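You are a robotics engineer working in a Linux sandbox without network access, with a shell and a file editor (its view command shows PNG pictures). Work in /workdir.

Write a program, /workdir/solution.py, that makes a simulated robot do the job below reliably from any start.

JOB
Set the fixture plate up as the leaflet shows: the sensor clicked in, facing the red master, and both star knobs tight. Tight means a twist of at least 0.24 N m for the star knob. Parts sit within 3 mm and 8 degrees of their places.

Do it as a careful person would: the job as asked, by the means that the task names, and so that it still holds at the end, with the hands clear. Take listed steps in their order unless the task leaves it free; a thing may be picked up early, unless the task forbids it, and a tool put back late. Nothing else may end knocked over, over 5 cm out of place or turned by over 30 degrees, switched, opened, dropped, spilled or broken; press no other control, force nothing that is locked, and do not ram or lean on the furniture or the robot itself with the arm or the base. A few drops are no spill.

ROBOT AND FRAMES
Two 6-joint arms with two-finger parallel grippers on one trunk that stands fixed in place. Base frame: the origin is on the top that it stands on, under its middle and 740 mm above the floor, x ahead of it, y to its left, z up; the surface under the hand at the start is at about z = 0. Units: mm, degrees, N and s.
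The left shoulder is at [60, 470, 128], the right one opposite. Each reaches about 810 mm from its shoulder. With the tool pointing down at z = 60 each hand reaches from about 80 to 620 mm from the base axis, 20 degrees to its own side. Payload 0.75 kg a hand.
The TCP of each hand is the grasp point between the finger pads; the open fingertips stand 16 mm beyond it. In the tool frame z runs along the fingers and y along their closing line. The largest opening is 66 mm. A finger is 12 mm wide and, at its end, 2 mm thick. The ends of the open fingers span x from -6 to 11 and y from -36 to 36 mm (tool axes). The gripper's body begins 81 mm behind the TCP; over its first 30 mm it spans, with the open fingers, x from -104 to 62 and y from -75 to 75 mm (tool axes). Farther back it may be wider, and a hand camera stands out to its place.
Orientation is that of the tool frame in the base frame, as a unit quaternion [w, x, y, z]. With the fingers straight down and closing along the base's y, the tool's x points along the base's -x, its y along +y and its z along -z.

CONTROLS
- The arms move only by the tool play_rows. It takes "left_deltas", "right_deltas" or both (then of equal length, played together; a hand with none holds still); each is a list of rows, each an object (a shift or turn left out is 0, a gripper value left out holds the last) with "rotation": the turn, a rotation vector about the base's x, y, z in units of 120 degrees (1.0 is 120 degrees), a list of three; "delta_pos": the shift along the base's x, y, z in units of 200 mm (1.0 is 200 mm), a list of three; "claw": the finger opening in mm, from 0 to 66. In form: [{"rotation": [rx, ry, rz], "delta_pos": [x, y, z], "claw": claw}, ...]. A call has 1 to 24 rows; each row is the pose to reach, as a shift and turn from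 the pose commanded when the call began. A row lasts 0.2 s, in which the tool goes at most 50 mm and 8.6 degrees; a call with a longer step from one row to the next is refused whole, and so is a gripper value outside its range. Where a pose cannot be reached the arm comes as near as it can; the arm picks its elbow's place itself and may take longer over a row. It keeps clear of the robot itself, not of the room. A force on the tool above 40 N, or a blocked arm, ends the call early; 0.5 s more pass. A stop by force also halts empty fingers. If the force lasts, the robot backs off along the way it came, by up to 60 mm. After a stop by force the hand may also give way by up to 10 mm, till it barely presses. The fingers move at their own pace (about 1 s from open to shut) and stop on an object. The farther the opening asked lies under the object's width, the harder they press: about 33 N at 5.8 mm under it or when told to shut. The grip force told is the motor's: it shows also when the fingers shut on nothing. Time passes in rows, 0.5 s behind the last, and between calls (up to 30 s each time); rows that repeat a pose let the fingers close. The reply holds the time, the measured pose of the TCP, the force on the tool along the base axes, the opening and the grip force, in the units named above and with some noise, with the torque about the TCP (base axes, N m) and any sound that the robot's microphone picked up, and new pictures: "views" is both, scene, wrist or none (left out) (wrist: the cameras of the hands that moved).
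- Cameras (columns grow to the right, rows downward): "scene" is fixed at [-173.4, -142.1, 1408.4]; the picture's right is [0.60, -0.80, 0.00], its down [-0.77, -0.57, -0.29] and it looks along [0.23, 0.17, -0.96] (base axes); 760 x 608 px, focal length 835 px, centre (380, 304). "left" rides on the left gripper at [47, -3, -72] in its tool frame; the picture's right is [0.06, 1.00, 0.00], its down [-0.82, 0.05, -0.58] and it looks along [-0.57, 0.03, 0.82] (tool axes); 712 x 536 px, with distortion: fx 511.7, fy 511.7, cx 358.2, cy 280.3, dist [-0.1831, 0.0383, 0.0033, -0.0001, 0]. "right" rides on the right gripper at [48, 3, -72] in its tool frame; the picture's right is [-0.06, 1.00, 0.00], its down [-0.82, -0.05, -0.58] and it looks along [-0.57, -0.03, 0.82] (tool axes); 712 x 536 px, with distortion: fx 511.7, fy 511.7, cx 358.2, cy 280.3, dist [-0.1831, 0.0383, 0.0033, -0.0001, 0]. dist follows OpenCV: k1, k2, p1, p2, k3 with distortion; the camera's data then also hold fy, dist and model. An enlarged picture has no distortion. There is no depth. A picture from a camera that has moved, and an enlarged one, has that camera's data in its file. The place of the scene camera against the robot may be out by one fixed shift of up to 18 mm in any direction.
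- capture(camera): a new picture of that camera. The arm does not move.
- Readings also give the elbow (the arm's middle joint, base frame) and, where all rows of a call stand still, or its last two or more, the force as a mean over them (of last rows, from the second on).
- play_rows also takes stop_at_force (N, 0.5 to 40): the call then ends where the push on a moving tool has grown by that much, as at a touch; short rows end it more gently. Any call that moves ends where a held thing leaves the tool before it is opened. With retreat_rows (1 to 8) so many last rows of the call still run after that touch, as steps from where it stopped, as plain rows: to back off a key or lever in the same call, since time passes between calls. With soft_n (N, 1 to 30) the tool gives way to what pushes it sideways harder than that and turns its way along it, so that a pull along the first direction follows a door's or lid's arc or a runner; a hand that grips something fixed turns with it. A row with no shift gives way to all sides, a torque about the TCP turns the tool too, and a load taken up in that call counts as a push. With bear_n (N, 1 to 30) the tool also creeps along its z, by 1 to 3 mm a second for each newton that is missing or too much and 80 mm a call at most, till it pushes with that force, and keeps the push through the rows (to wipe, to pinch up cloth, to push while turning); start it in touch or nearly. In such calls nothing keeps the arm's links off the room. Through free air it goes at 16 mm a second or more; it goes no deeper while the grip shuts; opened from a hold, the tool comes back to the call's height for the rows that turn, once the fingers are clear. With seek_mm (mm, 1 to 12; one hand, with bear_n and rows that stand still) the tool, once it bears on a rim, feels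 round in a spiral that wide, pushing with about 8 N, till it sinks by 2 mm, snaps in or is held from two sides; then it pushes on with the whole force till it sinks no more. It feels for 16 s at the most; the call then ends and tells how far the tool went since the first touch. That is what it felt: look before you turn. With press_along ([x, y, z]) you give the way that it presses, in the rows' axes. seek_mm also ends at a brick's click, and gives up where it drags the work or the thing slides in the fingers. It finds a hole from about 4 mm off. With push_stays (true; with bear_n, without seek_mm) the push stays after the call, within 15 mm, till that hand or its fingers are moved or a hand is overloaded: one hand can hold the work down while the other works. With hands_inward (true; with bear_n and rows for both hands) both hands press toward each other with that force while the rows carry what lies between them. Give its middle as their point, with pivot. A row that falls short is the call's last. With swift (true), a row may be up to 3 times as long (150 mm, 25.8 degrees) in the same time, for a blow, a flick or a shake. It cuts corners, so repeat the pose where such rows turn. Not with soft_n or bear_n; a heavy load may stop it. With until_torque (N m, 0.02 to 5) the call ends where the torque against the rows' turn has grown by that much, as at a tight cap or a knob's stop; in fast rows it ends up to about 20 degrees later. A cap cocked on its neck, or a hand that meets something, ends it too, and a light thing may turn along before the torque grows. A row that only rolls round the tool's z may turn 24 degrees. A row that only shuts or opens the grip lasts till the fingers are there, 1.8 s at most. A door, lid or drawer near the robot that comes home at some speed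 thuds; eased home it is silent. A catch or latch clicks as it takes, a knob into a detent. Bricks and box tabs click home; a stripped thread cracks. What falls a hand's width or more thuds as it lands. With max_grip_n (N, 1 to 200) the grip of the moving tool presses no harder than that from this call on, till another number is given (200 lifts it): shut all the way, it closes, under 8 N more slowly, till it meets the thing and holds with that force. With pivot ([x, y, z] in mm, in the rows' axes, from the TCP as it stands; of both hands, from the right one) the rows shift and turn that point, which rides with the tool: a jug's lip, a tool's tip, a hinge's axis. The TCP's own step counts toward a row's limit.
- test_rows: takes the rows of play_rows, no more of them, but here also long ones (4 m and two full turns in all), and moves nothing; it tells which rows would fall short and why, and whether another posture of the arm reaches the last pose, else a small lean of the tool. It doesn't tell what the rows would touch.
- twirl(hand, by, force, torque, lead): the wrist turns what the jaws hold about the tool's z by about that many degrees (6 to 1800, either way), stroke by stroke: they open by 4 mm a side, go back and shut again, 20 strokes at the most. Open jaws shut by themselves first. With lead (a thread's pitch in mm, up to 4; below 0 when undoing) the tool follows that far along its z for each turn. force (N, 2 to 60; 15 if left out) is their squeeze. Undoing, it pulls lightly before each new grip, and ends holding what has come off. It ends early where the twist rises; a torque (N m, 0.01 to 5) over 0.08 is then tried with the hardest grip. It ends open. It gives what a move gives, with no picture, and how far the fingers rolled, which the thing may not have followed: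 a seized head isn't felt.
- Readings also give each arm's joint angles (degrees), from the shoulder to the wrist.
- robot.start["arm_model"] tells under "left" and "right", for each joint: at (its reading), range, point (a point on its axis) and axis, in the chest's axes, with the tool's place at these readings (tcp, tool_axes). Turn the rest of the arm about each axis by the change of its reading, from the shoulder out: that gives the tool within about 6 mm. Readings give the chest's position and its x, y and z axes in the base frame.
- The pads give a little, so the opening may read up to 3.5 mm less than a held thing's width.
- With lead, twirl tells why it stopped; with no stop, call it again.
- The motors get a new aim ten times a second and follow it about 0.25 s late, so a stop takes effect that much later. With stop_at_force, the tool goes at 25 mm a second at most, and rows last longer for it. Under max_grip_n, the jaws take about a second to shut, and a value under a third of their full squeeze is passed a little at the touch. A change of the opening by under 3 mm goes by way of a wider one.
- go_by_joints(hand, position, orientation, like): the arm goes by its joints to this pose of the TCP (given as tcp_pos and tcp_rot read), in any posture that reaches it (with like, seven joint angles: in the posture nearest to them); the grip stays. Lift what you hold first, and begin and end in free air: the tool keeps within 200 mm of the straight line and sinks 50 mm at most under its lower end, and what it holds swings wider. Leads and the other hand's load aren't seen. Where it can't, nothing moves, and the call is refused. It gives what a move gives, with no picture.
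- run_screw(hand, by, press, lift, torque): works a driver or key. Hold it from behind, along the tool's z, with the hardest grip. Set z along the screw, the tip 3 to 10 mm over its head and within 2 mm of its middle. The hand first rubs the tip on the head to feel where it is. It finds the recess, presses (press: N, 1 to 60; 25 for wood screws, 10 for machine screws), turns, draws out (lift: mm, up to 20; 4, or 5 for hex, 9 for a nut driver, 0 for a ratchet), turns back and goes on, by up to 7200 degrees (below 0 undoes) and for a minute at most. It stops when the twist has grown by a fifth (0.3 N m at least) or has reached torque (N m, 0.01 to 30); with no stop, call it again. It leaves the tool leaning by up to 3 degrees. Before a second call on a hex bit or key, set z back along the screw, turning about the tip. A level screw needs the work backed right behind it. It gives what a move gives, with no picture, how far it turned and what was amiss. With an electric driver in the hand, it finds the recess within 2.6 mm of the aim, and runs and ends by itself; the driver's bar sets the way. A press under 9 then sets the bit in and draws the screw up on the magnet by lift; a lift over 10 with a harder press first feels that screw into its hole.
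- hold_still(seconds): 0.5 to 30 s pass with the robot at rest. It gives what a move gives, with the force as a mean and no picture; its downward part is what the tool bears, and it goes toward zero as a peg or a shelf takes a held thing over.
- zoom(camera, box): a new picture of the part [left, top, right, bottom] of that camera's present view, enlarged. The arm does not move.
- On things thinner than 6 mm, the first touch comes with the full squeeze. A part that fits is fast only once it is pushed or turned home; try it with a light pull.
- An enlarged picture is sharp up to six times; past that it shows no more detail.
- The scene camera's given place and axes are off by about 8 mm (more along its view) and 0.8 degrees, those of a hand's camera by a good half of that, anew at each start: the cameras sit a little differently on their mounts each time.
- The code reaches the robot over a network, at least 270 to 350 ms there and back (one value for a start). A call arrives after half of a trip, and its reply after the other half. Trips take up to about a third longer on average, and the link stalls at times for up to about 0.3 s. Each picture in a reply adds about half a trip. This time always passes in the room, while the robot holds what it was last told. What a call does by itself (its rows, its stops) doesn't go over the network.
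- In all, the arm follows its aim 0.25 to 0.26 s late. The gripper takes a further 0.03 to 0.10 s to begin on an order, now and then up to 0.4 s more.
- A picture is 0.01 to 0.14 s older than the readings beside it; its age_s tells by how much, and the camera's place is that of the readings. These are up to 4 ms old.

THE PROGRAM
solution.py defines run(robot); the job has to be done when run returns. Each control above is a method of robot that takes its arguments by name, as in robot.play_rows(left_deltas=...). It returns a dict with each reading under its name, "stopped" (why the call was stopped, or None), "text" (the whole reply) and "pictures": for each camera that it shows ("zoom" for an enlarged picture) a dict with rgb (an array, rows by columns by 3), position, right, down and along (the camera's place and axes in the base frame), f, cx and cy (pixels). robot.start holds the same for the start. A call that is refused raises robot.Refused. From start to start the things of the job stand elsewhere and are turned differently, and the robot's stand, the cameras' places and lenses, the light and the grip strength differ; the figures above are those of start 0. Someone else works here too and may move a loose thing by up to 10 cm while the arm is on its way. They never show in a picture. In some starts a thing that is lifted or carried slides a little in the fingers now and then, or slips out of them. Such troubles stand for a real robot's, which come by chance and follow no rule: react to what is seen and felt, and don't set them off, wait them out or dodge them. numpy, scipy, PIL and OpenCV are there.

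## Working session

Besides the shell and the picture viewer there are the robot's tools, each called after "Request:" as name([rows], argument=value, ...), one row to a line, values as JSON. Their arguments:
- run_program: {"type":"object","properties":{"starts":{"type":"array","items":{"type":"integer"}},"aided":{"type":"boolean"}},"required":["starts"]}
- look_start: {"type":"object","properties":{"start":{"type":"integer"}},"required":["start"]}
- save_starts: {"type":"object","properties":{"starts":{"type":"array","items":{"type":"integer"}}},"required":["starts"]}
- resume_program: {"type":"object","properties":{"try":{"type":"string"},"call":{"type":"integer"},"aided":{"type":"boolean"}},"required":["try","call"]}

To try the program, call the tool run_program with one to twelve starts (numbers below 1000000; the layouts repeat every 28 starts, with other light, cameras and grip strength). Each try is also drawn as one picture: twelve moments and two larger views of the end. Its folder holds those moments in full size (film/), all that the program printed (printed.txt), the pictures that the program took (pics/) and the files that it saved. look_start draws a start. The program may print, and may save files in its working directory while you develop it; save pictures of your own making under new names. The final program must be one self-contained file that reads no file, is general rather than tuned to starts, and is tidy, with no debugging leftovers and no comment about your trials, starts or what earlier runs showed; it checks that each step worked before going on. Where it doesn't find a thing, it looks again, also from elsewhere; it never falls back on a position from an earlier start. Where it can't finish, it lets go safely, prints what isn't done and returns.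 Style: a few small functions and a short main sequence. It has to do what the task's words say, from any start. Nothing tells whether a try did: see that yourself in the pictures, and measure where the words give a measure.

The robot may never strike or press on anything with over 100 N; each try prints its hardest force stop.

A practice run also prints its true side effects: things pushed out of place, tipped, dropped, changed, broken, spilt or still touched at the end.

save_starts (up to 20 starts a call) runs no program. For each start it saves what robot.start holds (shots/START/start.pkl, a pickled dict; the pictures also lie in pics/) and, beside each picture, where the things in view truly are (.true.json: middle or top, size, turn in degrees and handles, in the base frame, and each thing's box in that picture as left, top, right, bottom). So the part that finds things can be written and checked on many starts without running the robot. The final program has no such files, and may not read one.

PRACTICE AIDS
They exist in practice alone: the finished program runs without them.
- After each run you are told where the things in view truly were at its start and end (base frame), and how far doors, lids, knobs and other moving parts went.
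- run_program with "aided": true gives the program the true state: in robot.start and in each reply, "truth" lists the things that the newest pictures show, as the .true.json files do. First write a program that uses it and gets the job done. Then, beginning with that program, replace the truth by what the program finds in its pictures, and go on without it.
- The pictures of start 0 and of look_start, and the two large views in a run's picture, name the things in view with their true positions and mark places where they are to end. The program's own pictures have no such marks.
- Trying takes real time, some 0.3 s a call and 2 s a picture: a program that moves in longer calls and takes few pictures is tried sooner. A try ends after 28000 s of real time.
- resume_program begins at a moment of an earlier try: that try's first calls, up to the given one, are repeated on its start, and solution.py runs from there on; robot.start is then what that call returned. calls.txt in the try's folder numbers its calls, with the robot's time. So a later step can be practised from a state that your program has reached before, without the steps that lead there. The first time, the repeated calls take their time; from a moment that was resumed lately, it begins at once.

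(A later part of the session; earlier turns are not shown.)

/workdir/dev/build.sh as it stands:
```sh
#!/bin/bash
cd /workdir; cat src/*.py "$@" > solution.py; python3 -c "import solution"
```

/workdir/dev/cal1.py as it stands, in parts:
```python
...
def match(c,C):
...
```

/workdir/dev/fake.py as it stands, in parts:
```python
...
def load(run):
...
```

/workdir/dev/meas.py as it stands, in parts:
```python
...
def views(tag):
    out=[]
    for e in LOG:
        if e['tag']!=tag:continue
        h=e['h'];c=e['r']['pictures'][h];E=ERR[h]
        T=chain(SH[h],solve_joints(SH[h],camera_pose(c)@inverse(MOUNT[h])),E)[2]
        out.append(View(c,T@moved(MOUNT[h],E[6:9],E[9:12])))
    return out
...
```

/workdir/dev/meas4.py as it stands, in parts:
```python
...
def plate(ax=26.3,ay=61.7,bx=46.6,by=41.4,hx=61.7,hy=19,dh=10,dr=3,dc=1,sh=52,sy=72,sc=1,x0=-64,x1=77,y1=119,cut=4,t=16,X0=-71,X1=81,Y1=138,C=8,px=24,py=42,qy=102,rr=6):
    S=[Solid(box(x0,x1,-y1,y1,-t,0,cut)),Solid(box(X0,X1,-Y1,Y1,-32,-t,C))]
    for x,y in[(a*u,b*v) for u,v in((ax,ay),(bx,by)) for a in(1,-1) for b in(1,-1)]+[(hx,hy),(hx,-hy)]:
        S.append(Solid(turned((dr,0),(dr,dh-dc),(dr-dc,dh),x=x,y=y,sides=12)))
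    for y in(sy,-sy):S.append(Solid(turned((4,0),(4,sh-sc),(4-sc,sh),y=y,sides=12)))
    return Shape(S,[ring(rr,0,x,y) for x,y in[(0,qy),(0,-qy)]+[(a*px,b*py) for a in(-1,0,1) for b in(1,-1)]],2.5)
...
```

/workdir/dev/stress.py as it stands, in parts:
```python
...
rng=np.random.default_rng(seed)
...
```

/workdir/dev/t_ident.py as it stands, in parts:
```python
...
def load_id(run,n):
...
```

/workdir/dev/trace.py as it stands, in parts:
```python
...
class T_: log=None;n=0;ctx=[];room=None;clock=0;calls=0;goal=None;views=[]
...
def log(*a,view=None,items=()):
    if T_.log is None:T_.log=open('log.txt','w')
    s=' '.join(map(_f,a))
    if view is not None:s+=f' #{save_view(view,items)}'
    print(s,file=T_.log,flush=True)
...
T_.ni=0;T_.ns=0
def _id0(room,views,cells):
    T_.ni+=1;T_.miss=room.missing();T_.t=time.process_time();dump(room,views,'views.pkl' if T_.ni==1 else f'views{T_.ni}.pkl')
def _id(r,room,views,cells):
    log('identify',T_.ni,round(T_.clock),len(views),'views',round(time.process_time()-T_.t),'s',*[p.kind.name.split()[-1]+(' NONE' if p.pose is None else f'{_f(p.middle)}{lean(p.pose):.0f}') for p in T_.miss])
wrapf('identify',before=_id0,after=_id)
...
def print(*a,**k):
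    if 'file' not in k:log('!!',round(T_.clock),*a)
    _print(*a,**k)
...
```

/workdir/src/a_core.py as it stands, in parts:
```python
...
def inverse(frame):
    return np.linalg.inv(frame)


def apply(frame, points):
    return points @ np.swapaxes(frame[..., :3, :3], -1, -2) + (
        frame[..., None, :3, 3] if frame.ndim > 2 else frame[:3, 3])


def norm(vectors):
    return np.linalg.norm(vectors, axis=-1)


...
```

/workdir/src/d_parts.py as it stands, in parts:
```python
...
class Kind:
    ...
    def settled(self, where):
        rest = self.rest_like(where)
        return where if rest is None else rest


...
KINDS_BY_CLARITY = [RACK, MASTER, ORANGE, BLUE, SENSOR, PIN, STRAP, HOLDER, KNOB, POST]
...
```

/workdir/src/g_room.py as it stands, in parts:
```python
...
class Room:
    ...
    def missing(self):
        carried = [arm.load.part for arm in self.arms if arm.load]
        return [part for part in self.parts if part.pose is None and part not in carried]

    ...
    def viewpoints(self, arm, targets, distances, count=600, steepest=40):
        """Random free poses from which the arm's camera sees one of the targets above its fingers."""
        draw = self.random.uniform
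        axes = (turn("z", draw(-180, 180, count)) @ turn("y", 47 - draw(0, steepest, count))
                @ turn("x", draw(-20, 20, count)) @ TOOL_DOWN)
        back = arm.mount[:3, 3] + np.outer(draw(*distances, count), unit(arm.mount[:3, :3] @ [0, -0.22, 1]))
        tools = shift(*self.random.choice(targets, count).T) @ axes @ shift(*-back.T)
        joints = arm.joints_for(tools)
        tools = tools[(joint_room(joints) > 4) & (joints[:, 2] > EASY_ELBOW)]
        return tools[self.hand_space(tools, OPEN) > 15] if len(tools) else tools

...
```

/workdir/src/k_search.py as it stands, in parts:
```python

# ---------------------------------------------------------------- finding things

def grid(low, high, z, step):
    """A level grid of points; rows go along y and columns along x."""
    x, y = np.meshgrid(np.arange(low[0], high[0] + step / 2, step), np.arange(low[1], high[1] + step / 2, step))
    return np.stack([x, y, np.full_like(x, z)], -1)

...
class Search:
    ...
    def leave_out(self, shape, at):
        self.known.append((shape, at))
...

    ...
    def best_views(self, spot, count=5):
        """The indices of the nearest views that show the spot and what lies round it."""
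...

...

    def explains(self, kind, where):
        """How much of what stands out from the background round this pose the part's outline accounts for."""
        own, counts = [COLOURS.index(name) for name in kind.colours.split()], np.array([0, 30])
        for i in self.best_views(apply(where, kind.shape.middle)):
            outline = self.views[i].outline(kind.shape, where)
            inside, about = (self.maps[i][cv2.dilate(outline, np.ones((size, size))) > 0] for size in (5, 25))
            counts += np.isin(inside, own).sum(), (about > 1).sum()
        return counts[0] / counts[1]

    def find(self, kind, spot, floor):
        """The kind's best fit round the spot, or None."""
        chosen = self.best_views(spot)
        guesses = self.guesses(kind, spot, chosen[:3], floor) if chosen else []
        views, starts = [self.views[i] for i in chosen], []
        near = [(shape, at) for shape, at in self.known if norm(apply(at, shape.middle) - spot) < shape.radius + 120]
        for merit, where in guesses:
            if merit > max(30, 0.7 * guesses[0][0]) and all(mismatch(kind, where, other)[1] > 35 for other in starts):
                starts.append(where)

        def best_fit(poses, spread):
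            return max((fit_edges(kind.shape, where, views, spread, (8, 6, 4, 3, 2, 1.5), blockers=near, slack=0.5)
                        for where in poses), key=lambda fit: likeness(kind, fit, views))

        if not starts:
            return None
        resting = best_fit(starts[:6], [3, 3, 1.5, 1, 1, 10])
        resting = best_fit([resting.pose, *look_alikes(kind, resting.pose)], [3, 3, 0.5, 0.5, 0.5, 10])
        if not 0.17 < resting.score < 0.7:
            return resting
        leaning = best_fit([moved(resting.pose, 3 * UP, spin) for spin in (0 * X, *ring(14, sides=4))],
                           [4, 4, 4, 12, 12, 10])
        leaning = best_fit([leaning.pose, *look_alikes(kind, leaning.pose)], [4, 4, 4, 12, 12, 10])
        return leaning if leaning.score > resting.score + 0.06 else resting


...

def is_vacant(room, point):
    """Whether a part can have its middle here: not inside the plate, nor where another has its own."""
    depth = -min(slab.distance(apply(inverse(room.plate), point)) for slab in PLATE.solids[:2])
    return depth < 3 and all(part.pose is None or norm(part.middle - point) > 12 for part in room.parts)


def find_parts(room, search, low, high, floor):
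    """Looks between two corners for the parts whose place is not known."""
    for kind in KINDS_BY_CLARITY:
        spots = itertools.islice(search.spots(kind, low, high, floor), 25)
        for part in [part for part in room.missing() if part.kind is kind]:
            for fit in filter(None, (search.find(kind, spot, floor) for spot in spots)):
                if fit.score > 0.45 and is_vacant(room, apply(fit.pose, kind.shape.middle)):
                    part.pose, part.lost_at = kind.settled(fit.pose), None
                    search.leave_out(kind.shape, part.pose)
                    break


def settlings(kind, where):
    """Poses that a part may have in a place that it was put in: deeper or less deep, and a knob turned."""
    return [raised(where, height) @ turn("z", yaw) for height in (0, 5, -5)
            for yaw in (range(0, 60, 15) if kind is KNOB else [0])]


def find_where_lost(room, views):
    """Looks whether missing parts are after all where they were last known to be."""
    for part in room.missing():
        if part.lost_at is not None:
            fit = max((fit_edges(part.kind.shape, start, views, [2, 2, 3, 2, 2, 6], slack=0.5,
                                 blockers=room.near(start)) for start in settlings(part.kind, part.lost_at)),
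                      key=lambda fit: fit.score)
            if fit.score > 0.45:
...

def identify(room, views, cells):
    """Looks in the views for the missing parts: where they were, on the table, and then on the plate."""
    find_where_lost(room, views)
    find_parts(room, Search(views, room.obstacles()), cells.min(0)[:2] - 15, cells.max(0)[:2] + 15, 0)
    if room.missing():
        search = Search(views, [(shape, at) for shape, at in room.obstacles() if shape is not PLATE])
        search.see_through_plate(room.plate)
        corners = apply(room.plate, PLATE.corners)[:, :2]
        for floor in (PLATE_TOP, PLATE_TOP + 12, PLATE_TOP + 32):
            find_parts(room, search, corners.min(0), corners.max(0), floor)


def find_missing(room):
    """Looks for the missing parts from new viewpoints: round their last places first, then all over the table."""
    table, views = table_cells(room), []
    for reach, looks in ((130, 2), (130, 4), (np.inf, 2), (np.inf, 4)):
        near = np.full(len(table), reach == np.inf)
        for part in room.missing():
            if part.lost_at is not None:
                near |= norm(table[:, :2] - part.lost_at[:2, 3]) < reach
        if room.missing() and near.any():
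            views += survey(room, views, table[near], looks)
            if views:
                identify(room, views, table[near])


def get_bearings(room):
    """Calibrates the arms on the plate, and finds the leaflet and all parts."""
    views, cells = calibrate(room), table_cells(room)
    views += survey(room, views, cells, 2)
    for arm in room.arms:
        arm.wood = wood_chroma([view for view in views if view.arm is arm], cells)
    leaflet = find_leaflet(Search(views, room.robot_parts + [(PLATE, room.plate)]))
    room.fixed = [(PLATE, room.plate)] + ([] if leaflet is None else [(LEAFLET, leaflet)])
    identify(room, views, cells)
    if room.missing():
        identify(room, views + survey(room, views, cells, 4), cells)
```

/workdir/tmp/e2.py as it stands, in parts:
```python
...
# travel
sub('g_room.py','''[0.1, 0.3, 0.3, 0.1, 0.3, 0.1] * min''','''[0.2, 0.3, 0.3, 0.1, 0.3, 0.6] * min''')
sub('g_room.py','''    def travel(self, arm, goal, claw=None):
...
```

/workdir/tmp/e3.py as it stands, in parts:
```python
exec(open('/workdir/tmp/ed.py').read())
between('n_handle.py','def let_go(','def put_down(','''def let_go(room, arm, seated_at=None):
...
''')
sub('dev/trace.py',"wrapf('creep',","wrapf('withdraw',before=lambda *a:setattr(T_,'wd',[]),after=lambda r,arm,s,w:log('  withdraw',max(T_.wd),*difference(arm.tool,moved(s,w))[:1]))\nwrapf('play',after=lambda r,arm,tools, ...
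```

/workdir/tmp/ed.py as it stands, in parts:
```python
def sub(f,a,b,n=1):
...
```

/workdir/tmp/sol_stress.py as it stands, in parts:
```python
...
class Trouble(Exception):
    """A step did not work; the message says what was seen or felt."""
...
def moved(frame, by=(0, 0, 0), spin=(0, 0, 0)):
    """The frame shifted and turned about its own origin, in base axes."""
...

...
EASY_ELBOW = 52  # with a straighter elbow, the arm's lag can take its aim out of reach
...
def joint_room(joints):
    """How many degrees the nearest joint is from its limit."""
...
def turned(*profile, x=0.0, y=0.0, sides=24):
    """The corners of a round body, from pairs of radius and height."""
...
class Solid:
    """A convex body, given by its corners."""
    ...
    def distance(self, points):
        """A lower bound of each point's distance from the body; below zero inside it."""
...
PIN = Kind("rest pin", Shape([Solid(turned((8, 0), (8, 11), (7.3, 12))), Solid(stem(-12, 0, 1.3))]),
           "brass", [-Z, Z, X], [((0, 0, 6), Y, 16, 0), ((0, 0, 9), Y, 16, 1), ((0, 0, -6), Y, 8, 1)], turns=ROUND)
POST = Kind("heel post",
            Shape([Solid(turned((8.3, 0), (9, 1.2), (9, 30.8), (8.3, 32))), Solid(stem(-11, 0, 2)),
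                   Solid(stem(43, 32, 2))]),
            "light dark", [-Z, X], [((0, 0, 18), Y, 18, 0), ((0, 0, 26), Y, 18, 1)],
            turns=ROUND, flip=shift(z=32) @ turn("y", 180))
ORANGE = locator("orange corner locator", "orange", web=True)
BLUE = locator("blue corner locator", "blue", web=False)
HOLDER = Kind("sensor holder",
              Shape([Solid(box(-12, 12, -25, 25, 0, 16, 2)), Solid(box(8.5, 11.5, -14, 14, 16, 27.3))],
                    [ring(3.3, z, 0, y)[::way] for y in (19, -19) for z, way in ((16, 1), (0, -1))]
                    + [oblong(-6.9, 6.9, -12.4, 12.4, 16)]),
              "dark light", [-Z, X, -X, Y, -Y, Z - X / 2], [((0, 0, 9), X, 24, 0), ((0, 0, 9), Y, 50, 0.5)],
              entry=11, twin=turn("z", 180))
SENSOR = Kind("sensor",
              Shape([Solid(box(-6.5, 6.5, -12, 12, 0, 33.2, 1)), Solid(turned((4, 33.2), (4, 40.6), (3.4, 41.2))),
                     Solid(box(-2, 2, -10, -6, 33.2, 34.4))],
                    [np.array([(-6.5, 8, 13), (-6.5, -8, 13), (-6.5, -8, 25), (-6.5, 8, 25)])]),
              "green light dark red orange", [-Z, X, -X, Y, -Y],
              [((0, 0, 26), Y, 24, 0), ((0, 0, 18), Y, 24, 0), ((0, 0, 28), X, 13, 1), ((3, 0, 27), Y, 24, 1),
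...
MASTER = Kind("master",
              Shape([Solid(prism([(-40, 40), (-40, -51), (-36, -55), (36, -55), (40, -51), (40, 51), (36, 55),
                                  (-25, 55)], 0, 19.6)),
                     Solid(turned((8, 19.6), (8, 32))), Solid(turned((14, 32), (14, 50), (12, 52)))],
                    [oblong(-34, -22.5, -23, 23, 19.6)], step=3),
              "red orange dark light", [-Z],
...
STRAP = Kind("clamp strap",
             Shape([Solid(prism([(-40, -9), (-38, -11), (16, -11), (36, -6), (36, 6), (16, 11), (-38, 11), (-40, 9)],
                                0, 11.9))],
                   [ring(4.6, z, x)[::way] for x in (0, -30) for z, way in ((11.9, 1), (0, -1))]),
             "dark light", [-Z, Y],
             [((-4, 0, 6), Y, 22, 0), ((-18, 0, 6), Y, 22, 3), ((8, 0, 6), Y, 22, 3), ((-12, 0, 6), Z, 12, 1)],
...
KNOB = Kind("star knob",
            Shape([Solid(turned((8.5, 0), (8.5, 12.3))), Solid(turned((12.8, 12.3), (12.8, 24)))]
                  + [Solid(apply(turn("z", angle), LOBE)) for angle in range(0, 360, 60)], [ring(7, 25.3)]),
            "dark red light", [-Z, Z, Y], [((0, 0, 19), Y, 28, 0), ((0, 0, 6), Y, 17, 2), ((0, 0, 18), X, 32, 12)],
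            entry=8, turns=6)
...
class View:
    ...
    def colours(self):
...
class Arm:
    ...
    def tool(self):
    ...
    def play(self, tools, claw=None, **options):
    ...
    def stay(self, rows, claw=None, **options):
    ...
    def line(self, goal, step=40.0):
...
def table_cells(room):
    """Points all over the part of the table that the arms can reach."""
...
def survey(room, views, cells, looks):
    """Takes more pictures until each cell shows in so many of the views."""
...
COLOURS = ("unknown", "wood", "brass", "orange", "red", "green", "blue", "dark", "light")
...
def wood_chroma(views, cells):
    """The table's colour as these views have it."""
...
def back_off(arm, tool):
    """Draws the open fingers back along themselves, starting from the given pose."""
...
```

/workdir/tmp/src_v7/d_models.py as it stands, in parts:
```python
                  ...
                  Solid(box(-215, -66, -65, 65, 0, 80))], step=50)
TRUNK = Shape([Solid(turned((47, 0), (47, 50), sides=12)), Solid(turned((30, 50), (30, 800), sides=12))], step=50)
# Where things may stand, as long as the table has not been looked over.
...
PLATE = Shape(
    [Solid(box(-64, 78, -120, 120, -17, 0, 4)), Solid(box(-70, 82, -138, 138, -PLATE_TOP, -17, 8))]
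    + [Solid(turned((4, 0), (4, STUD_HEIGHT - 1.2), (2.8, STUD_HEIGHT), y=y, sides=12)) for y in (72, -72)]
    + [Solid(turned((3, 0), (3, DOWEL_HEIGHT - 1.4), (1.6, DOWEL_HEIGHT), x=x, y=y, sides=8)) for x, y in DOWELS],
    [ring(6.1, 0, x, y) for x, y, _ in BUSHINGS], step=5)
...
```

```bash
cd /workdir; export OMP_NUM_THREADS=1 OPENBLAS_NUM_THREADS=1; wc -l tmp/ex.log; python3 - <<'E'
exec(open('/workdir/tmp/ed.py').read())
s=open('src/k_search.py').read()
a=s.index('    def explains(');b=s.index('    def find(')
s=s[:a]+'''    def merit(self, kind, fit):
        """A fit's score, with a little more if its outline accounts for all that stands out round it."""
        own, counts = [COLOURS.index(name) for name in kind.colours.split()], np.array([0, 30])
        for i in self.best_views(apply(fit.pose, kind.shape.middle)):
            outline = self.views[i].outline(kind.shape, fit.pose)
            inside, about = (self.maps[i][cv2.dilate(outline, np.ones((size, size))) > 0] for size in (5, 25))
            counts += np.isin(inside, own).sum(), (about > 1).sum()
        return fit.score + 0.3 * (counts[0] / counts[1] - 0.85)

'''+s[b:]
a=s.index('def is_vacant(');b=s.index('def settlings(')
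s=s[:a]+'''def is_vacant(room, point):
    """Whether a part can have its middle here: not inside the plate or the robot, nor where another has its own."""
    depth = -min(slab.distance(apply(inverse(room.plate), point)) for slab in PLATE.solids[:2])
    space = min(solid.distance(apply(inverse(at), point)) for shape, at in room.robot_parts for solid in shape.solids)
    return depth < 3 and space > 3 and all(part.pose is None or norm(part.middle - point) > 12 for part in room.parts)


def adopt(room, search, kind, fit, least):
    """Takes a fit for the place of a missing part, if it has at least that merit."""
    part = next((part for part in room.missing() if part.kind is kind), None)
    if part and is_vacant(room, apply(fit.pose, kind.shape.middle)) and search.merit(kind, fit) > least:
        part.pose, part.lost_at = kind.settled(fit.pose), None
        search.leave_out(kind.shape, part.pose)


def find_parts(room, search, low, high, floor, least):
    """Looks between two corners for the parts whose place is not known. Clear fits go before doubtful ones."""
    fits = []
    for kind in KINDS_BY_CLARITY:
        spots = itertools.islice(search.spots(kind, low, high, floor), 25)
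        while any(part.kind is kind for part in room.missing()):
            fit = next(filter(None, (search.find(kind, spot, floor) for spot in spots)), None)
            if not fit:
                break
            adopt(room, search, kind, fit, CLEAR)
            fits.append((kind, fit))
    for kind, fit in sorted(fits, key=lambda found: -search.merit(*found)) if room.missing() else ():
        adopt(room, search, kind, fit, least)


'''+s[b:]
s=s.replace('''# ---------------------------------------------------------------- finding things

''','''# ---------------------------------------------------------------- finding things

CLEAR, FAIR, DOUBTFUL = 0.56, 0.47, 0.35  # merits of a fit


''')
s=s.replace('def identify(room, views, cells):','def identify(room, views, cells, least):')
s=s.replace('cells.max(0)[:2] + 15, 0)','cells.max(0)[:2] + 15, 0, least)')
s=s.replace('corners.max(0), floor)','corners.max(0), floor, least)')
s=s.replace('for reach, looks in ((130, 2), (130, 4), (np.inf, 2), (np.inf, 4)):','for reach, looks, least in ((130, 2, CLEAR), (130, 4, FAIR), (np.inf, 2, FAIR), (np.inf, 4, DOUBTFUL)):')
s=s.replace('identify(room, views, table[near])','identify(room, views, table[near], least)')
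s=s.replace('''    identify(room, views, cells)
''','''    identify(room, views, cells, FAIR)
''')
s=s.replace('survey(room, views, cells, 4), cells)','survey(room, views, cells, 4), cells, DOUBTFUL)')
open('src/k_search.py','w').write(s)
sub('d_models.py','turned((47, 0), (47, 50), sides=12)), Solid(turned((30, 50), (30, 800)','turned((52, 0), (52, 66), sides=12)), Solid(turned((30, 66), (30, 800)')
sub('g_room.py','''        tools = tools[(joint_room(joints) > 4) & (joints[:, 2] > EASY_ELBOW)]
''','''        before_trunk = joints[:, 0] * np.sign(arm.shoulder[1]) > -95
        tools = tools[(joint_room(joints) > 4) & (joints[:, 2] > EASY_ELBOW) & before_trunk]
''')
t=open('dev/trace.py').read().replace('def _id0(room,views,cells):','def _id0(room,views,cells,least):').replace('def _id(r,room,views,cells):','def _id(r,room,views,cells,least):').replace("log('identify',T_.ni,round(T_.clock),","log('identify',T_.ni,round(T_.clock),least,")
open('dev/trace.py','w').write(t)
E
cat > tmp/tid.py <<'E'
exec(open('dev/t_ident.py').read())
import re
for run in sys.argv[1:]:
    run=run.split('/')[-1];out=''
    for l in open(f'runs/{run}/log.txt'):
        m=re.match(r'identify (\d+) \d+ (\d+) views \d+ s (.*)',l)
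        if not m:continue
        n=int(m[1]);room,V=load_id(run,n);miss=room.missing();t=time.time()
        for a in room.arms:
            if a.wood is None:a.wood=wood_chroma([v for v in V if v.arm is a],table_cells(room))
        old=re.findall(r'(\w+)(?: NONE|\[(.*?)\](\d+))',m[3]);rec=[]
        ad=adopt
        def adopt(room,search,kind,fit,least,ad=ad):
            k=len(room.missing());me=search.merit(kind,fit);ad(room,search,kind,fit,least)
            if len(room.missing())<k:rec.append((kind,apply(fit.pose,kind.shape.middle),me,least))
        identify(room,V,table_cells(room),DOUBTFUL);adopt=ad
        O=[(o[0],np.array(o[1].split(),float)) for o in old if o[1]];s=''
        for kind,mid,me,least in rec:
            same=any(o[0]==kind.name.split()[-1] and norm(o[1]-mid)<8 for o in O)
            if not same or me<CLEAR or n>1:s+=f' {"" if same else "NEW "}{kind.name.split()[-1]}{mid.round().astype(int).tolist()} {me:.2f};'
        for o in O:
            if not any(o[0]==k.name.split()[-1] and norm(o[1]-mid)<8 for k,mid,_,_ in rec):s+=f' GONE {o[0]}{o[1].round().astype(int).tolist()};'
        if s or room.missing():out+=f'{run} {n} ({len(V)} views, {time.time()-t:.0f} s){s} missing {[p.kind.name for p in room.missing()]}\n'
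    print(out or run+' same\n',end='',flush=True)
E
nohup sh -c 'ls -d runs/028_start{214,168}  runs/02[34578]_start* 2>/dev/null | xargs -n 1 -P 2 python3 tmp/tid.py' > tmp/id.log 2>&1 &
sleep 540; cat tmp/id.log
```

```text
36 tmp/ex.log
023_start102 2 (2 views, 0 s) pin[248, 215, 11] 0.75; missing []
023_start85 same
023_start84 1 (46 views, 46 s) post[160, 334, 24] 0.54; NEW pin[315, 323, 12] 0.36; missing []
023_start84 2 (66 views, 5 s) pin[315, 323, 13] 0.59; missing []
023_start84 3 (2 views, 1 s) locator[357, 282, 12] 0.84; missing []
023_start84 4 (2 views, 1 s) strap[124, -59, 5] 0.94; missing []
023_start86 same
023_start87 1 (47 views, 48 s) missing ['star knob']
023_start87 2 (68 views, 11 s) knob[400, -141, 12] 0.77; missing []
023_start87 3 (2 views, 1 s) pin[134, -12, 12] 0.70; missing []
023_start87 4 (2 views, 1 s) pin[164, -8, 8] 0.68; missing []
023_start88 2 (2 views, 0 s) pin[93, -70, 8] 0.76; missing []
023_start89 same
023_start90 2 (2 views, 1 s) strap[268, -350, 5] 0.91; missing []
023_start90 3 (2 views, 1 s) strap[257, -357, 5] 0.77; missing []
023_start91 same
023_start92 1 (46 views, 46 s) missing ['rest pin']
023_start92 2 (68 views, 9 s) missing ['rest pin']
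023_start92 3 (24 views, 4 s) pin[214, -41, 11] 0.74; missing []
023_start97 2 (2 views, 1 s) locator[352, 341, 12] 0.79; missing []
023_start98 2 (2 views, 3 s) locator[263, -46, 51] 0.86; missing []
024_start112 2 (2 views, 1 s) locator[424, 180, 8] 0.85; missing []
024_start113 1 (45 views, 47 s) missing ['rest pin']
024_start113 2 (66 views, 7 s) pin[309, 155, 11] 0.75; missing []
024_start114 same
024_start115 same
024_start119 same
024_start116 1 (47 views, 45 s) NEW knob[0, -189, 13] 0.37; missing []
024_start116 2 (70 views, 10 s) knob[-3, -188, 11] 0.80; missing []
024_start116 3 (2 views, 10 s) NEW knob[200, -77, 59] 0.41; GONE knob[250, 24, 96]; missing []
024_start121 same
024_start122 same
024_start123 same
024_start124 same
024_start127 same
```

```bash
cd /workdir; sleep 570; tail -n +35 tmp/id.log
```

```text
024_start127 same
024_start128 same
025_start117 1 (45 views, 52 s) post[280, 290, 25] 0.53; missing []
025_start118 2 (2 views, 1 s) pin[145, 28, 8] 0.71; missing []
025_start120 same
025_start125 2 (2 views, 1 s) pin[209, 66, 8] 0.65; missing []
025_start126 2 (2 views, 0 s) missing ['rest pin']
025_start126 3 (4 views, 1 s) pin[298, 41, 41] 0.64; missing []
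025_start129 same
025_start130 2 (2 views, 1 s) locator[499, 365, 11] 0.87; missing []
025_start130 3 (2 views, 1 s) strap[353, -10, 6] 0.78; missing []
025_start130 4 (2 views, 2 s) strap[353, -11, 6] 0.86; missing []
025_start130 5 (2 views, 1 s) strap[353, -11, 6] 0.84; missing []
025_start130 6 (2 views, 1 s) strap[353, -10, 7] 0.89; missing []
025_start130 7 (2 views, 1 s) strap[353, -11, 5] 0.79; missing []
025_start130 8 (2 views, 1 s) strap[353, -11, 6] 0.79; missing []
025_start130 9 (2 views, 2 s) strap[353, -11, 6] 0.84; missing []
025_start130 10 (2 views, 1 s) strap[353, -11, 6] 0.82; missing []
025_start130 11 (2 views, 1 s) strap[353, -11, 6] 0.87; missing []
025_start131 2 (2 views, 0 s) GONE knob[251, -77, 88]; missing ['star knob']
025_start140 1 (46 views, 45 s) pin[314, 324, 10] 0.55; sensor[268, 428, 22] 0.53; missing []
025_start142 2 (2 views, 1 s) knob[308, -161, 12] 0.73; missing []
025_start144 same
025_start147 2 (2 views, 1 s) locator[127, 340, 12] 0.88; missing []
027_start141 same
027_start143 same
027_start145 2 (2 views, 1 s) locator[163, -84, 11] 0.87; missing []
027_start145 3 (2 views, 1 s) holder[159, 286, 12] 0.82; missing []
027_start145 4 (2 views, 1 s) strap[264, -404, 11] 0.85; missing []
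027_start145 5 (2 views, 1 s) strap[263, -374, 11] 0.82; missing []
027_start145 6 (2 views, 1 s) strap[255, -362, 5] 0.93; missing []
027_start149 same
027_start150 2 (2 views, 0 s) pin[83, 340, 8] 0.79; missing []
027_start151 2 (2 views, 1 s) pin[174, 172, 11] 0.74; missing []
027_start152 same
027_start155 2 (2 views, 1 s) master[155, -315, 25] 0.89; missing []
027_start156 1 (45 views, 32 s) missing ['rest pin']
027_start156 2 (70 views, 7 s) pin[451, 425, 12] 0.71; missing []
027_start158 2 (2 views, 1 s) strap[372, 6, 6] 0.81; missing []
027_start186 2 (2 views, 1 s) strap[383, -9, 6] 0.90; missing []
027_start159 1 (44 views, 46 s) missing ['rest pin']
027_start159 2 (66 views, 9 s) missing ['rest pin']
027_start159 3 (25 views, 2 s) pin[394, 235, 12] 0.81; missing []
027_start159 4 (2 views, 1 s) locator[-9, 134, 12] 0.82; missing []
028_start146 same
028_start148 2 (2 views, 1 s) NEW master[398, -460, 25] 0.91; GONE master[399, -461, 45]; missing []
028_start148 3 (2 views, 1 s) master[398, -460, 25] 0.89; missing []
028_start153 same
028_start154 same
028_start157 1 (45 views, 31 s) missing ['rest pin']
028_start157 2 (67 views, 7 s) pin[335, 390, 11] 0.64; missing []
028_start157 3 (2 views, 0 s) pin[286, 35, 44] 0.71; missing []
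028_start157 4 (2 views, 1 s) pin[328, 41, 35] 0.79; missing []
```

```bash
cd /workdir; cat dev/x_drag.py; cat dev/smoke.py; cat dev/stress.py
```

```text
def set_up(room):
    parts=[p for p in room.parts if p.pose is not None and p.kind not in(RACK,MASTER)]
    seen=set();todo=[]
    for p in sorted(parts,key=lambda p:room.space(p.kind.shape,p.pose[None],[p],50)[0]):
        key=(p.kind.name,lean(p.pose)>30)
        if key not in seen or p.kind is STRAP:seen.add(key);todo.append(p)
    for p in todo:
        try:
            m=plan_drag(room,p)
            if not m:print('no drag',p.kind.name);continue
            a=p.middle.copy();l=lean(p.pose);T_.goal=m.start@m.hold;log('==',round(T_.clock),p.kind.name,m.cost,m.arm.hand)
            drag(room,m);want=p.middle.copy();p.lose();find_missing(room)
            print(p.kind.name,round(l),'from',a.round(),'want',(want-a).round(),'got',None if p.pose is None else ((p.middle-a).round(),round(lean(p.pose))))
        except Trouble as t:
            print('trouble',p.kind.name,t);find_missing(room)
"""Runs solution.py's set_up on an ideal fake robot from a run's first state. usage: smoke.py run [sNN]"""
import sys,os,pickle,tempfile
run_=sys.argv[1];sn=sys.argv[2] if len(sys.argv)>2 else 's01'
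src=open('/workdir/solution.py').read();os.chdir('/workdir/tmp');os.makedirs('smoke_'+run_,exist_ok=True);os.chdir('smoke_'+run_)
exec(compile(src,'solution.py','exec'))
D=pickle.load(open(f'/workdir/runs/{run_}/views.pkl','rb'));S=pickle.load(open(f'/workdir/runs/{run_}/{sn}.pkl','rb'))
class Ideal:
    class Refused(Exception):pass
    def __init__(s):
        s.start=D['start'];s.T={h:read_pose(s.start,h) for h in HANDS};s.w={h:66. for h in HANDS};s.clock=0;s.grip=20;s.move=None
    def reply(s,text='',stopped=None):
        r=dict(text=text,stopped=stopped,clock=s.clock,pictures={})
        for h in HANDS:
            r[h+'_tcp_pos']=s.T[h][:3,3];r[h+'_tcp_rot']=np.roll(Rotation.from_matrix(s.T[h][:3,:3]).as_quat(),1);r[h+'_width']=s.w[h];r[h+'_contact_force']=[0,0,0];r[h+'_ft_torque']=[0,0,0]
            C=s.T[h]@room.arms[HANDS.index(h)].mount
            r['pictures'][h]=dict(s.start['pictures'][h],position=C[:3,3],right=C[:3,0],down=C[:3,1],along=C[:3,2])
        return r
    def test_rows(s,**k):return s.reply()
    def hold_still(s,**k):return s.reply()
    def twirl(s,**k):s.clock+=30;s.w[k['hand']]=64;return s.reply(stopped='the twist at the wrist rose to the torque asked for')
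    def go_by_joints(s,hand,position,orientation,like=None):
        s.T[hand]=read_pose({hand+'_tcp_pos':position,hand+'_tcp_rot':orientation},hand);return s.reply()
    def play_rows(s,**k):
        h=next(h for h in HANDS if h+'_deltas' in k);rows=k[h+'_deltas'];T=last=s.T[h];arm=room.arms[HANDS.index(h)];text=''
        if not 1<=len(rows)<=24:raise s.Refused('rows')
        json.dumps(k)
        for r in rows:
            N=moved(T,np.array(r['delta_pos'])*200,np.array(r['rotation'])*120);by,spin=difference(N,last);last=N
            if norm(by)>50 or norm(spin)>(24 if abs(unit(spin)@N[:3,2])>.99 else 8.6):raise s.Refused(f'step {by} {spin}')
            if 'claw' in r:
                assert 0<=r['claw']<=66;s.w[h]=r['claw'] if r['claw']>0 else s.move.width-1
        s.T[h]=last;s.clock+=.9+.2*len(rows)
        if 'bear_n' in k and k['press_along'][2]<0 and arm.load and s.move.final:
            z=(s.move.end@inverse(arm.load.in_hand))[2,3]+(7 if arm.load.part.kind is KNOB else 0);s.T[h]=raised(last,z-arm.tool[2,3])
            if k['bear_n']>8 and arm.load.part.kind is SENSOR:text='heard: snap'
        return s.reply(text,'the torque grew by the amount asked' if k.get('until_torque',0)>.35 else None)
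import json
robot=Ideal();room=Room(robot);room.plate=S['plate'];NAME={k.name:k for k in KINDS_BY_CLARITY};seats=[s for st in STEPS for k,s in st]
for a,e,w in zip(room.arms,S['errors'],S['wood']):a.errors=e;a.wood=w
room.parts=[Part(NAME[n],T,None if i is None else seats[i]) for n,T,i in S['parts']]
room.fixed=[(PLATE,room.plate)]+([] if S['leaf'] is None else [(LEAFLET,S['leaf'])])
def fit_edges(shape,start,*a,**k):return Fit(start,.7,100)
def save_view(*a):return 0
def likeness(kind,fit,views):return fit.score
_co_=carry_out
def carry_out(room,move):robot.move=move;_co_(room,move)
def get_bearings(room):
    for a in room.arms:room.park(a);room.look_from(a,a.tool)
Room=lambda robot:room
run(robot)
"""Runs solution.py's set_up on an ideal fake robot from a run's first state. usage: smoke.py run [sNN]"""
import sys,os,pickle,tempfile
seed=int(sys.argv[1]);sn='s01'
BASES=['022_start56','022_start57','022_start59','022_start60','022_start74','024_start123','024_start127','025_start131','025_start130','022_start64'];run_=BASES[seed%len(BASES)]
src=open('/workdir/tmp/sol_stress.py').read();os.chdir('/workdir/tmp');os.makedirs(f'stress_{seed}',exist_ok=True);os.chdir(f'stress_{seed}')
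exec(compile(src,'solution.py','exec'))
D=pickle.load(open(f'/workdir/runs/{run_}/views.pkl','rb'));S=pickle.load(open(f'/workdir/runs/{run_}/{sn}.pkl','rb'))
class Ideal:
    class Refused(Exception):pass
    def __init__(s):
        s.start=D['start'];s.T={h:read_pose(s.start,h) for h in HANDS};s.w={h:66. for h in HANDS};s.clock=0;s.grip=20;s.move=None
    def reply(s,text='',stopped=None):
        r=dict(text=text,stopped=stopped,clock=s.clock,pictures={})
        for h in HANDS:
            r[h+'_tcp_pos']=s.T[h][:3,3];r[h+'_tcp_rot']=np.roll(Rotation.from_matrix(s.T[h][:3,:3]).as_quat(),1);r[h+'_width']=s.w[h];r[h+'_contact_force']=[0,0,0];r[h+'_ft_torque']=[0,0,0]
            C=s.T[h]@room.arms[HANDS.index(h)].mount
            r['pictures'][h]=dict(s.start['pictures'][h],position=C[:3,3],right=C[:3,0],down=C[:3,1],along=C[:3,2])
        return r
    def test_rows(s,**k):return s.reply()
    def hold_still(s,**k):return s.reply()
    def twirl(s,**k):s.clock+=30;s.w[k['hand']]=64;return s.reply(stopped='the twist at the wrist rose to the torque asked for')
    def go_by_joints(s,hand,position,orientation,like=None):
        s.T[hand]=read_pose({hand+'_tcp_pos':position,hand+'_tcp_rot':orientation},hand);return s.reply()
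    def play_rows(s,**k):
        h=next(h for h in HANDS if h+'_deltas' in k);rows=k[h+'_deltas'];T=last=s.T[h];arm=room.arms[HANDS.index(h)];text=''
        if not 1<=len(rows)<=24:raise s.Refused('rows')
        json.dumps(k)
        for r in rows:
            N=moved(T,np.array(r['delta_pos'])*200,np.array(r['rotation'])*120);by,spin=difference(N,last);last=N
            if norm(by)>50 or norm(spin)>(24 if abs(unit(spin)@N[:3,2])>.99 else 8.6):raise s.Refused(f'step {by} {spin}')
            if 'claw' in r:
                assert 0<=r['claw']<=66;s.w[h]=r['claw'] if r['claw']>0 else max(s.move.width-1,0)
        s.T[h]=last;s.clock+=.9+.2*len(rows)
        if 'bear_n' in k and k['press_along'][2]<0 and arm.load and s.move.final:
            z=(s.move.end@inverse(arm.load.in_hand))[2,3]+(7 if arm.load.part.kind is KNOB else 0);s.T[h]=raised(last,z-arm.tool[2,3])
            if k['bear_n']>8 and arm.load.part.kind is SENSOR:text='heard: snap'
        return s.reply(text,'the torque grew by the amount asked' if k.get('until_torque',0)>.35 else None)
import json
robot=Ideal();room=Room(robot);room.plate=S['plate'];NAME={k.name:k for k in KINDS_BY_CLARITY};seats=[s for st in STEPS for k,s in st]
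for a,e,w in zip(room.arms,S['errors'],S['wood']):a.errors=e;a.wood=w
room.parts=[Part(NAME[n],T,None if i is None else seats[i]) for n,T,i in S['parts']]
room.fixed=[(PLATE,room.plate)]+([] if S['leaf'] is None else [(LEAFLET,S['leaf'])])
rng=np.random.default_rng(seed)
for p in room.parts:
    if p.kind is not RACK:p.pose=None
for p in sorted(room.parts,key=lambda p:-p.kind.shape.radius):
    while p.pose is None:
        right=p.kind in(MASTER,STRAP,KNOB);xy=rng.uniform([0,-570 if right else -125],[520,105 if right else 570])
        if not 120<norm(xy-room.arms[int(right)].shoulder[:2])<690 or (xy[0]>485 and abs(xy[1])<150):continue
        rest=p.kind.rests[0 if rng.random()<.85 else rng.integers(len(p.kind.rests))]
        T=shift(*xy)@turn('z',rng.uniform(0,360))@rest;g=room.space(p.kind.shape,T[None],[p],30)[0]
        if apply(inverse(next(at for sh,at in room.fixed if sh is LEAFLET)),T[:3,3])[0]>0 and abs(xy[1])<330:continue
        if g>5 and (g<18 or rng.random()<.25):p.pose=T
_pd=plan_drag
def plan_drag(room,part):
    m=_pd(room,part);log('plan_drag',part.kind.name,part.middle,lean(part.pose),m and m.cost)
    if m:T_.drags.append(m)
    return m
T_.drags=[];_dc=drag_clear
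def drag_clear(room,parts):
    T_.drags.clear();_dc(room,parts);m=cheapest_move(T_.drags)
    if m:
        T=m.part.lost_at=moved(m.start,(m.end-m.start)[:3,3]*.75)
        if m.part.kind is STRAP and lean(T)>60 and abs(unit((m.end-m.start)[:3,3])@T[:3,2])>.6:m.part.lost_at=shift(*T[:2,3])@turn('z',heading(T))
def find_missing(room):
    for p in room.missing():p.pose,p.lost_at=p.lost_at,None
def fit_edges(shape,start,*a,**k):return Fit(start,.7,100)
def save_view(*a):return 0
def likeness(kind,fit,views):return fit.score
_co_=carry_out
def carry_out(room,move):robot.move=move;T_.costs.append(round(move.cost));_co_(room,move)
T_.costs=[]
_rf=reach_for
def reach_for(room,move):robot.move=move;return _rf(room,move)
def get_bearings(room):
    for a in room.arms:room.park(a);room.look_from(a,a.tool)
Room=lambda robot:room
run(robot)

_print('seed',seed,run_,len(T_.costs),'moves, costs',sorted(T_.costs)[-4:])
```

```bash
cd /workdir; pgrep -af tid.py; tail -n +96 tmp/id.log; diff -r tmp/src_v7 src | grep -c .
```

```text
028_start170 same
028_start168 1 (44 views, 54 s) sensor[270, 432, 17] 0.49; pin[315, 325, 11] 0.48; NEW post[160, 335, 25] 0.39; missing []
028_start168 2 (64 views, 11 s) NEW post[159, 332, 26] 0.45; missing []
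028_start168 3 (2 views, 3 s) pin[327, 251, 1] 0.55; NEW post[159, 332, 27] 0.54; missing []
028_start168 4 (25 views, 5 s) NEW post[159, 333, 26] 0.47; missing []
028_start168 5 (46 views, 6 s) NEW post[159, 333, 26] 0.48; missing []
028_start168 6 (2 views, 1 s) pin[338, 251, 8] 0.77; NEW post[128, 359, 11] 0.42; missing []
028_start168 7 (24 views, 2 s) post[160, 332, 26] 0.76; missing []
028_start168 8 (2 views, 2 s) holder[371, -6, 45] 0.80; missing []
028_start175 2 (2 views, 0 s) pin[496, 376, 12] 0.70; missing []
028_start183 2 (3 views, 1 s) pin[511, 374, 7] 0.85; missing []
028_start184 same
028_start187 1 (47 views, 32 s) missing ['rest pin']
028_start187 2 (67 views, 7 s) missing ['rest pin']
028_start187 3 (25 views, 2 s) pin[88, 43, 12] 0.77; missing []
028_start214 2 (2 views, 2 s) NEW post[87, 165, 9] 0.38; missing []
028_start214 3 (4 views, 4 s) NEW post[87, 165, 8] 0.43; missing []
028_start214 4 (28 views, 8 s) NEW post[87, 166, 8] 0.49; GONE post[38, -24, 26]; missing []
028_start214 5 (3 views, 1 s) NEW post[88, 169, 8] 0.66; missing []
028_start214 6 (5 views, 1 s) NEW post[88, 167, 10] 0.68; GONE post[39, -22, 27]; missing []
028_start214 7 (2 views, 1 s) NEW post[88, 165, 10] 0.56; GONE post[30, 34, 13]; missing []
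028_start214 8 (3 views, 2 s) NEW post[88, 166, 7] 0.48; missing []
028_start214 9 (5 views, 4 s) NEW post[88, 165, 11] 0.55; missing []
028_start214 10 (28 views, 7 s) NEW post[88, 165, 10] 0.49; missing []
028_start214 11 (50 views, 8 s) NEW post[88, 165, 7] 0.41; missing []
028_start214 12 (2 views, 1 s) NEW post[88, 167, 8] 0.58; missing []
028_start214 13 (5 views, 4 s) NEW post[88, 166, 9] 0.51; missing []
028_start214 14 (27 views, 7 s) post[88, 166, 9] 0.52; missing []
028_start214 15 (2 views, 1 s) strap[374, -3, 4] 0.89; missing []
028_start214 2 (2 views, 2 s) NEW post[87, 165, 9] 0.38; missing []
028_start214 3 (4 views, 4 s) NEW post[87, 165, 8] 0.43; missing []
028_start214 4 (28 views, 7 s) NEW post[87, 166, 8] 0.49; GONE post[38, -24, 26]; missing []
028_start214 5 (3 views, 1 s) NEW post[88, 169, 8] 0.66; missing []
028_start214 6 (5 views, 1 s) NEW post[88, 167, 10] 0.68; GONE post[39, -22, 27]; missing []
028_start214 7 (2 views, 1 s) NEW post[88, 165, 10] 0.56; GONE post[30, 34, 13]; missing []
028_start214 8 (3 views, 2 s) NEW post[88, 166, 7] 0.48; missing []
028_start214 9 (5 views, 4 s) NEW post[88, 165, 11] 0.55; missing []
028_start214 10 (28 views, 8 s) NEW post[88, 165, 10] 0.49; missing []
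028_start214 11 (50 views, 7 s) NEW post[88, 165, 7] 0.41; missing []
028_start214 12 (2 views, 1 s) NEW post[88, 167, 8] 0.58; missing []
028_start214 13 (5 views, 4 s) NEW post[88, 166, 9] 0.51; missing []
028_start214 14 (27 views, 6 s) post[88, 166, 9] 0.52; missing []
028_start214 15 (2 views, 1 s) strap[374, -3, 4] 0.89; missing []
134
```

```bash
cd /workdir; export OMP_NUM_THREADS=1 OPENBLAS_NUM_THREADS=1; cp -r src tmp/src_v8; cat > dev/x_drop.py <<'E'

_line_up=line_up
T_.todrop=None
def line_up(room,move):
    arm=move.arm
    if T_.todrop is None:
        T_.rng=np.random.default_rng(int(abs(room.plate[0,3]*1000)))
        others=[PIN,BLUE,ORANGE,HOLDER,SENSOR,SENSOR,MASTER,STRAP,STRAP,KNOB,KNOB]
        T_.todrop=[POST]*int(T_.rng.random()<.7)+list({others[i] for i in T_.rng.choice(len(others),2,replace=False)})
        log('TODROP',[k.name for k in T_.todrop])
    if move.final and move.part.kind in T_.todrop:
        T_.todrop.remove(move.part.kind)
        arm.play(arm.line(moved(arm.tool,np.r_[T_.rng.uniform(-7,7,2),-T_.rng.uniform(0,12)])))
        print('TEST: letting go of the',move.part.kind.name)
        arm.stay(3,min(arm.width+8,66));arm.stay(5,0)
        arm.load.part.lost_at,arm.load=arm.tool@arm.load.in_hand,None
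        arm.stay(3,40);back_off(arm,arm.tool)
        raise Trouble('it is still between the fingers')
    return _line_up(room,move)
E
dev/build.sh dev/trace.py; cp solution.py tmp/sol_stress.py; python3 dev/smoke.py 023_start84 2>&1 | tail -n 3; dev/build.sh dev/trace.py dev/x_drop.py; nohup sh -c 'seq 0 29 | xargs -P2 -I{} sh -c "python3 dev/stress.py {} > tmp/st/n{}.txt 2>&1"' >/dev/null 2>&1 &
```

```text
The fixture is set up.
```

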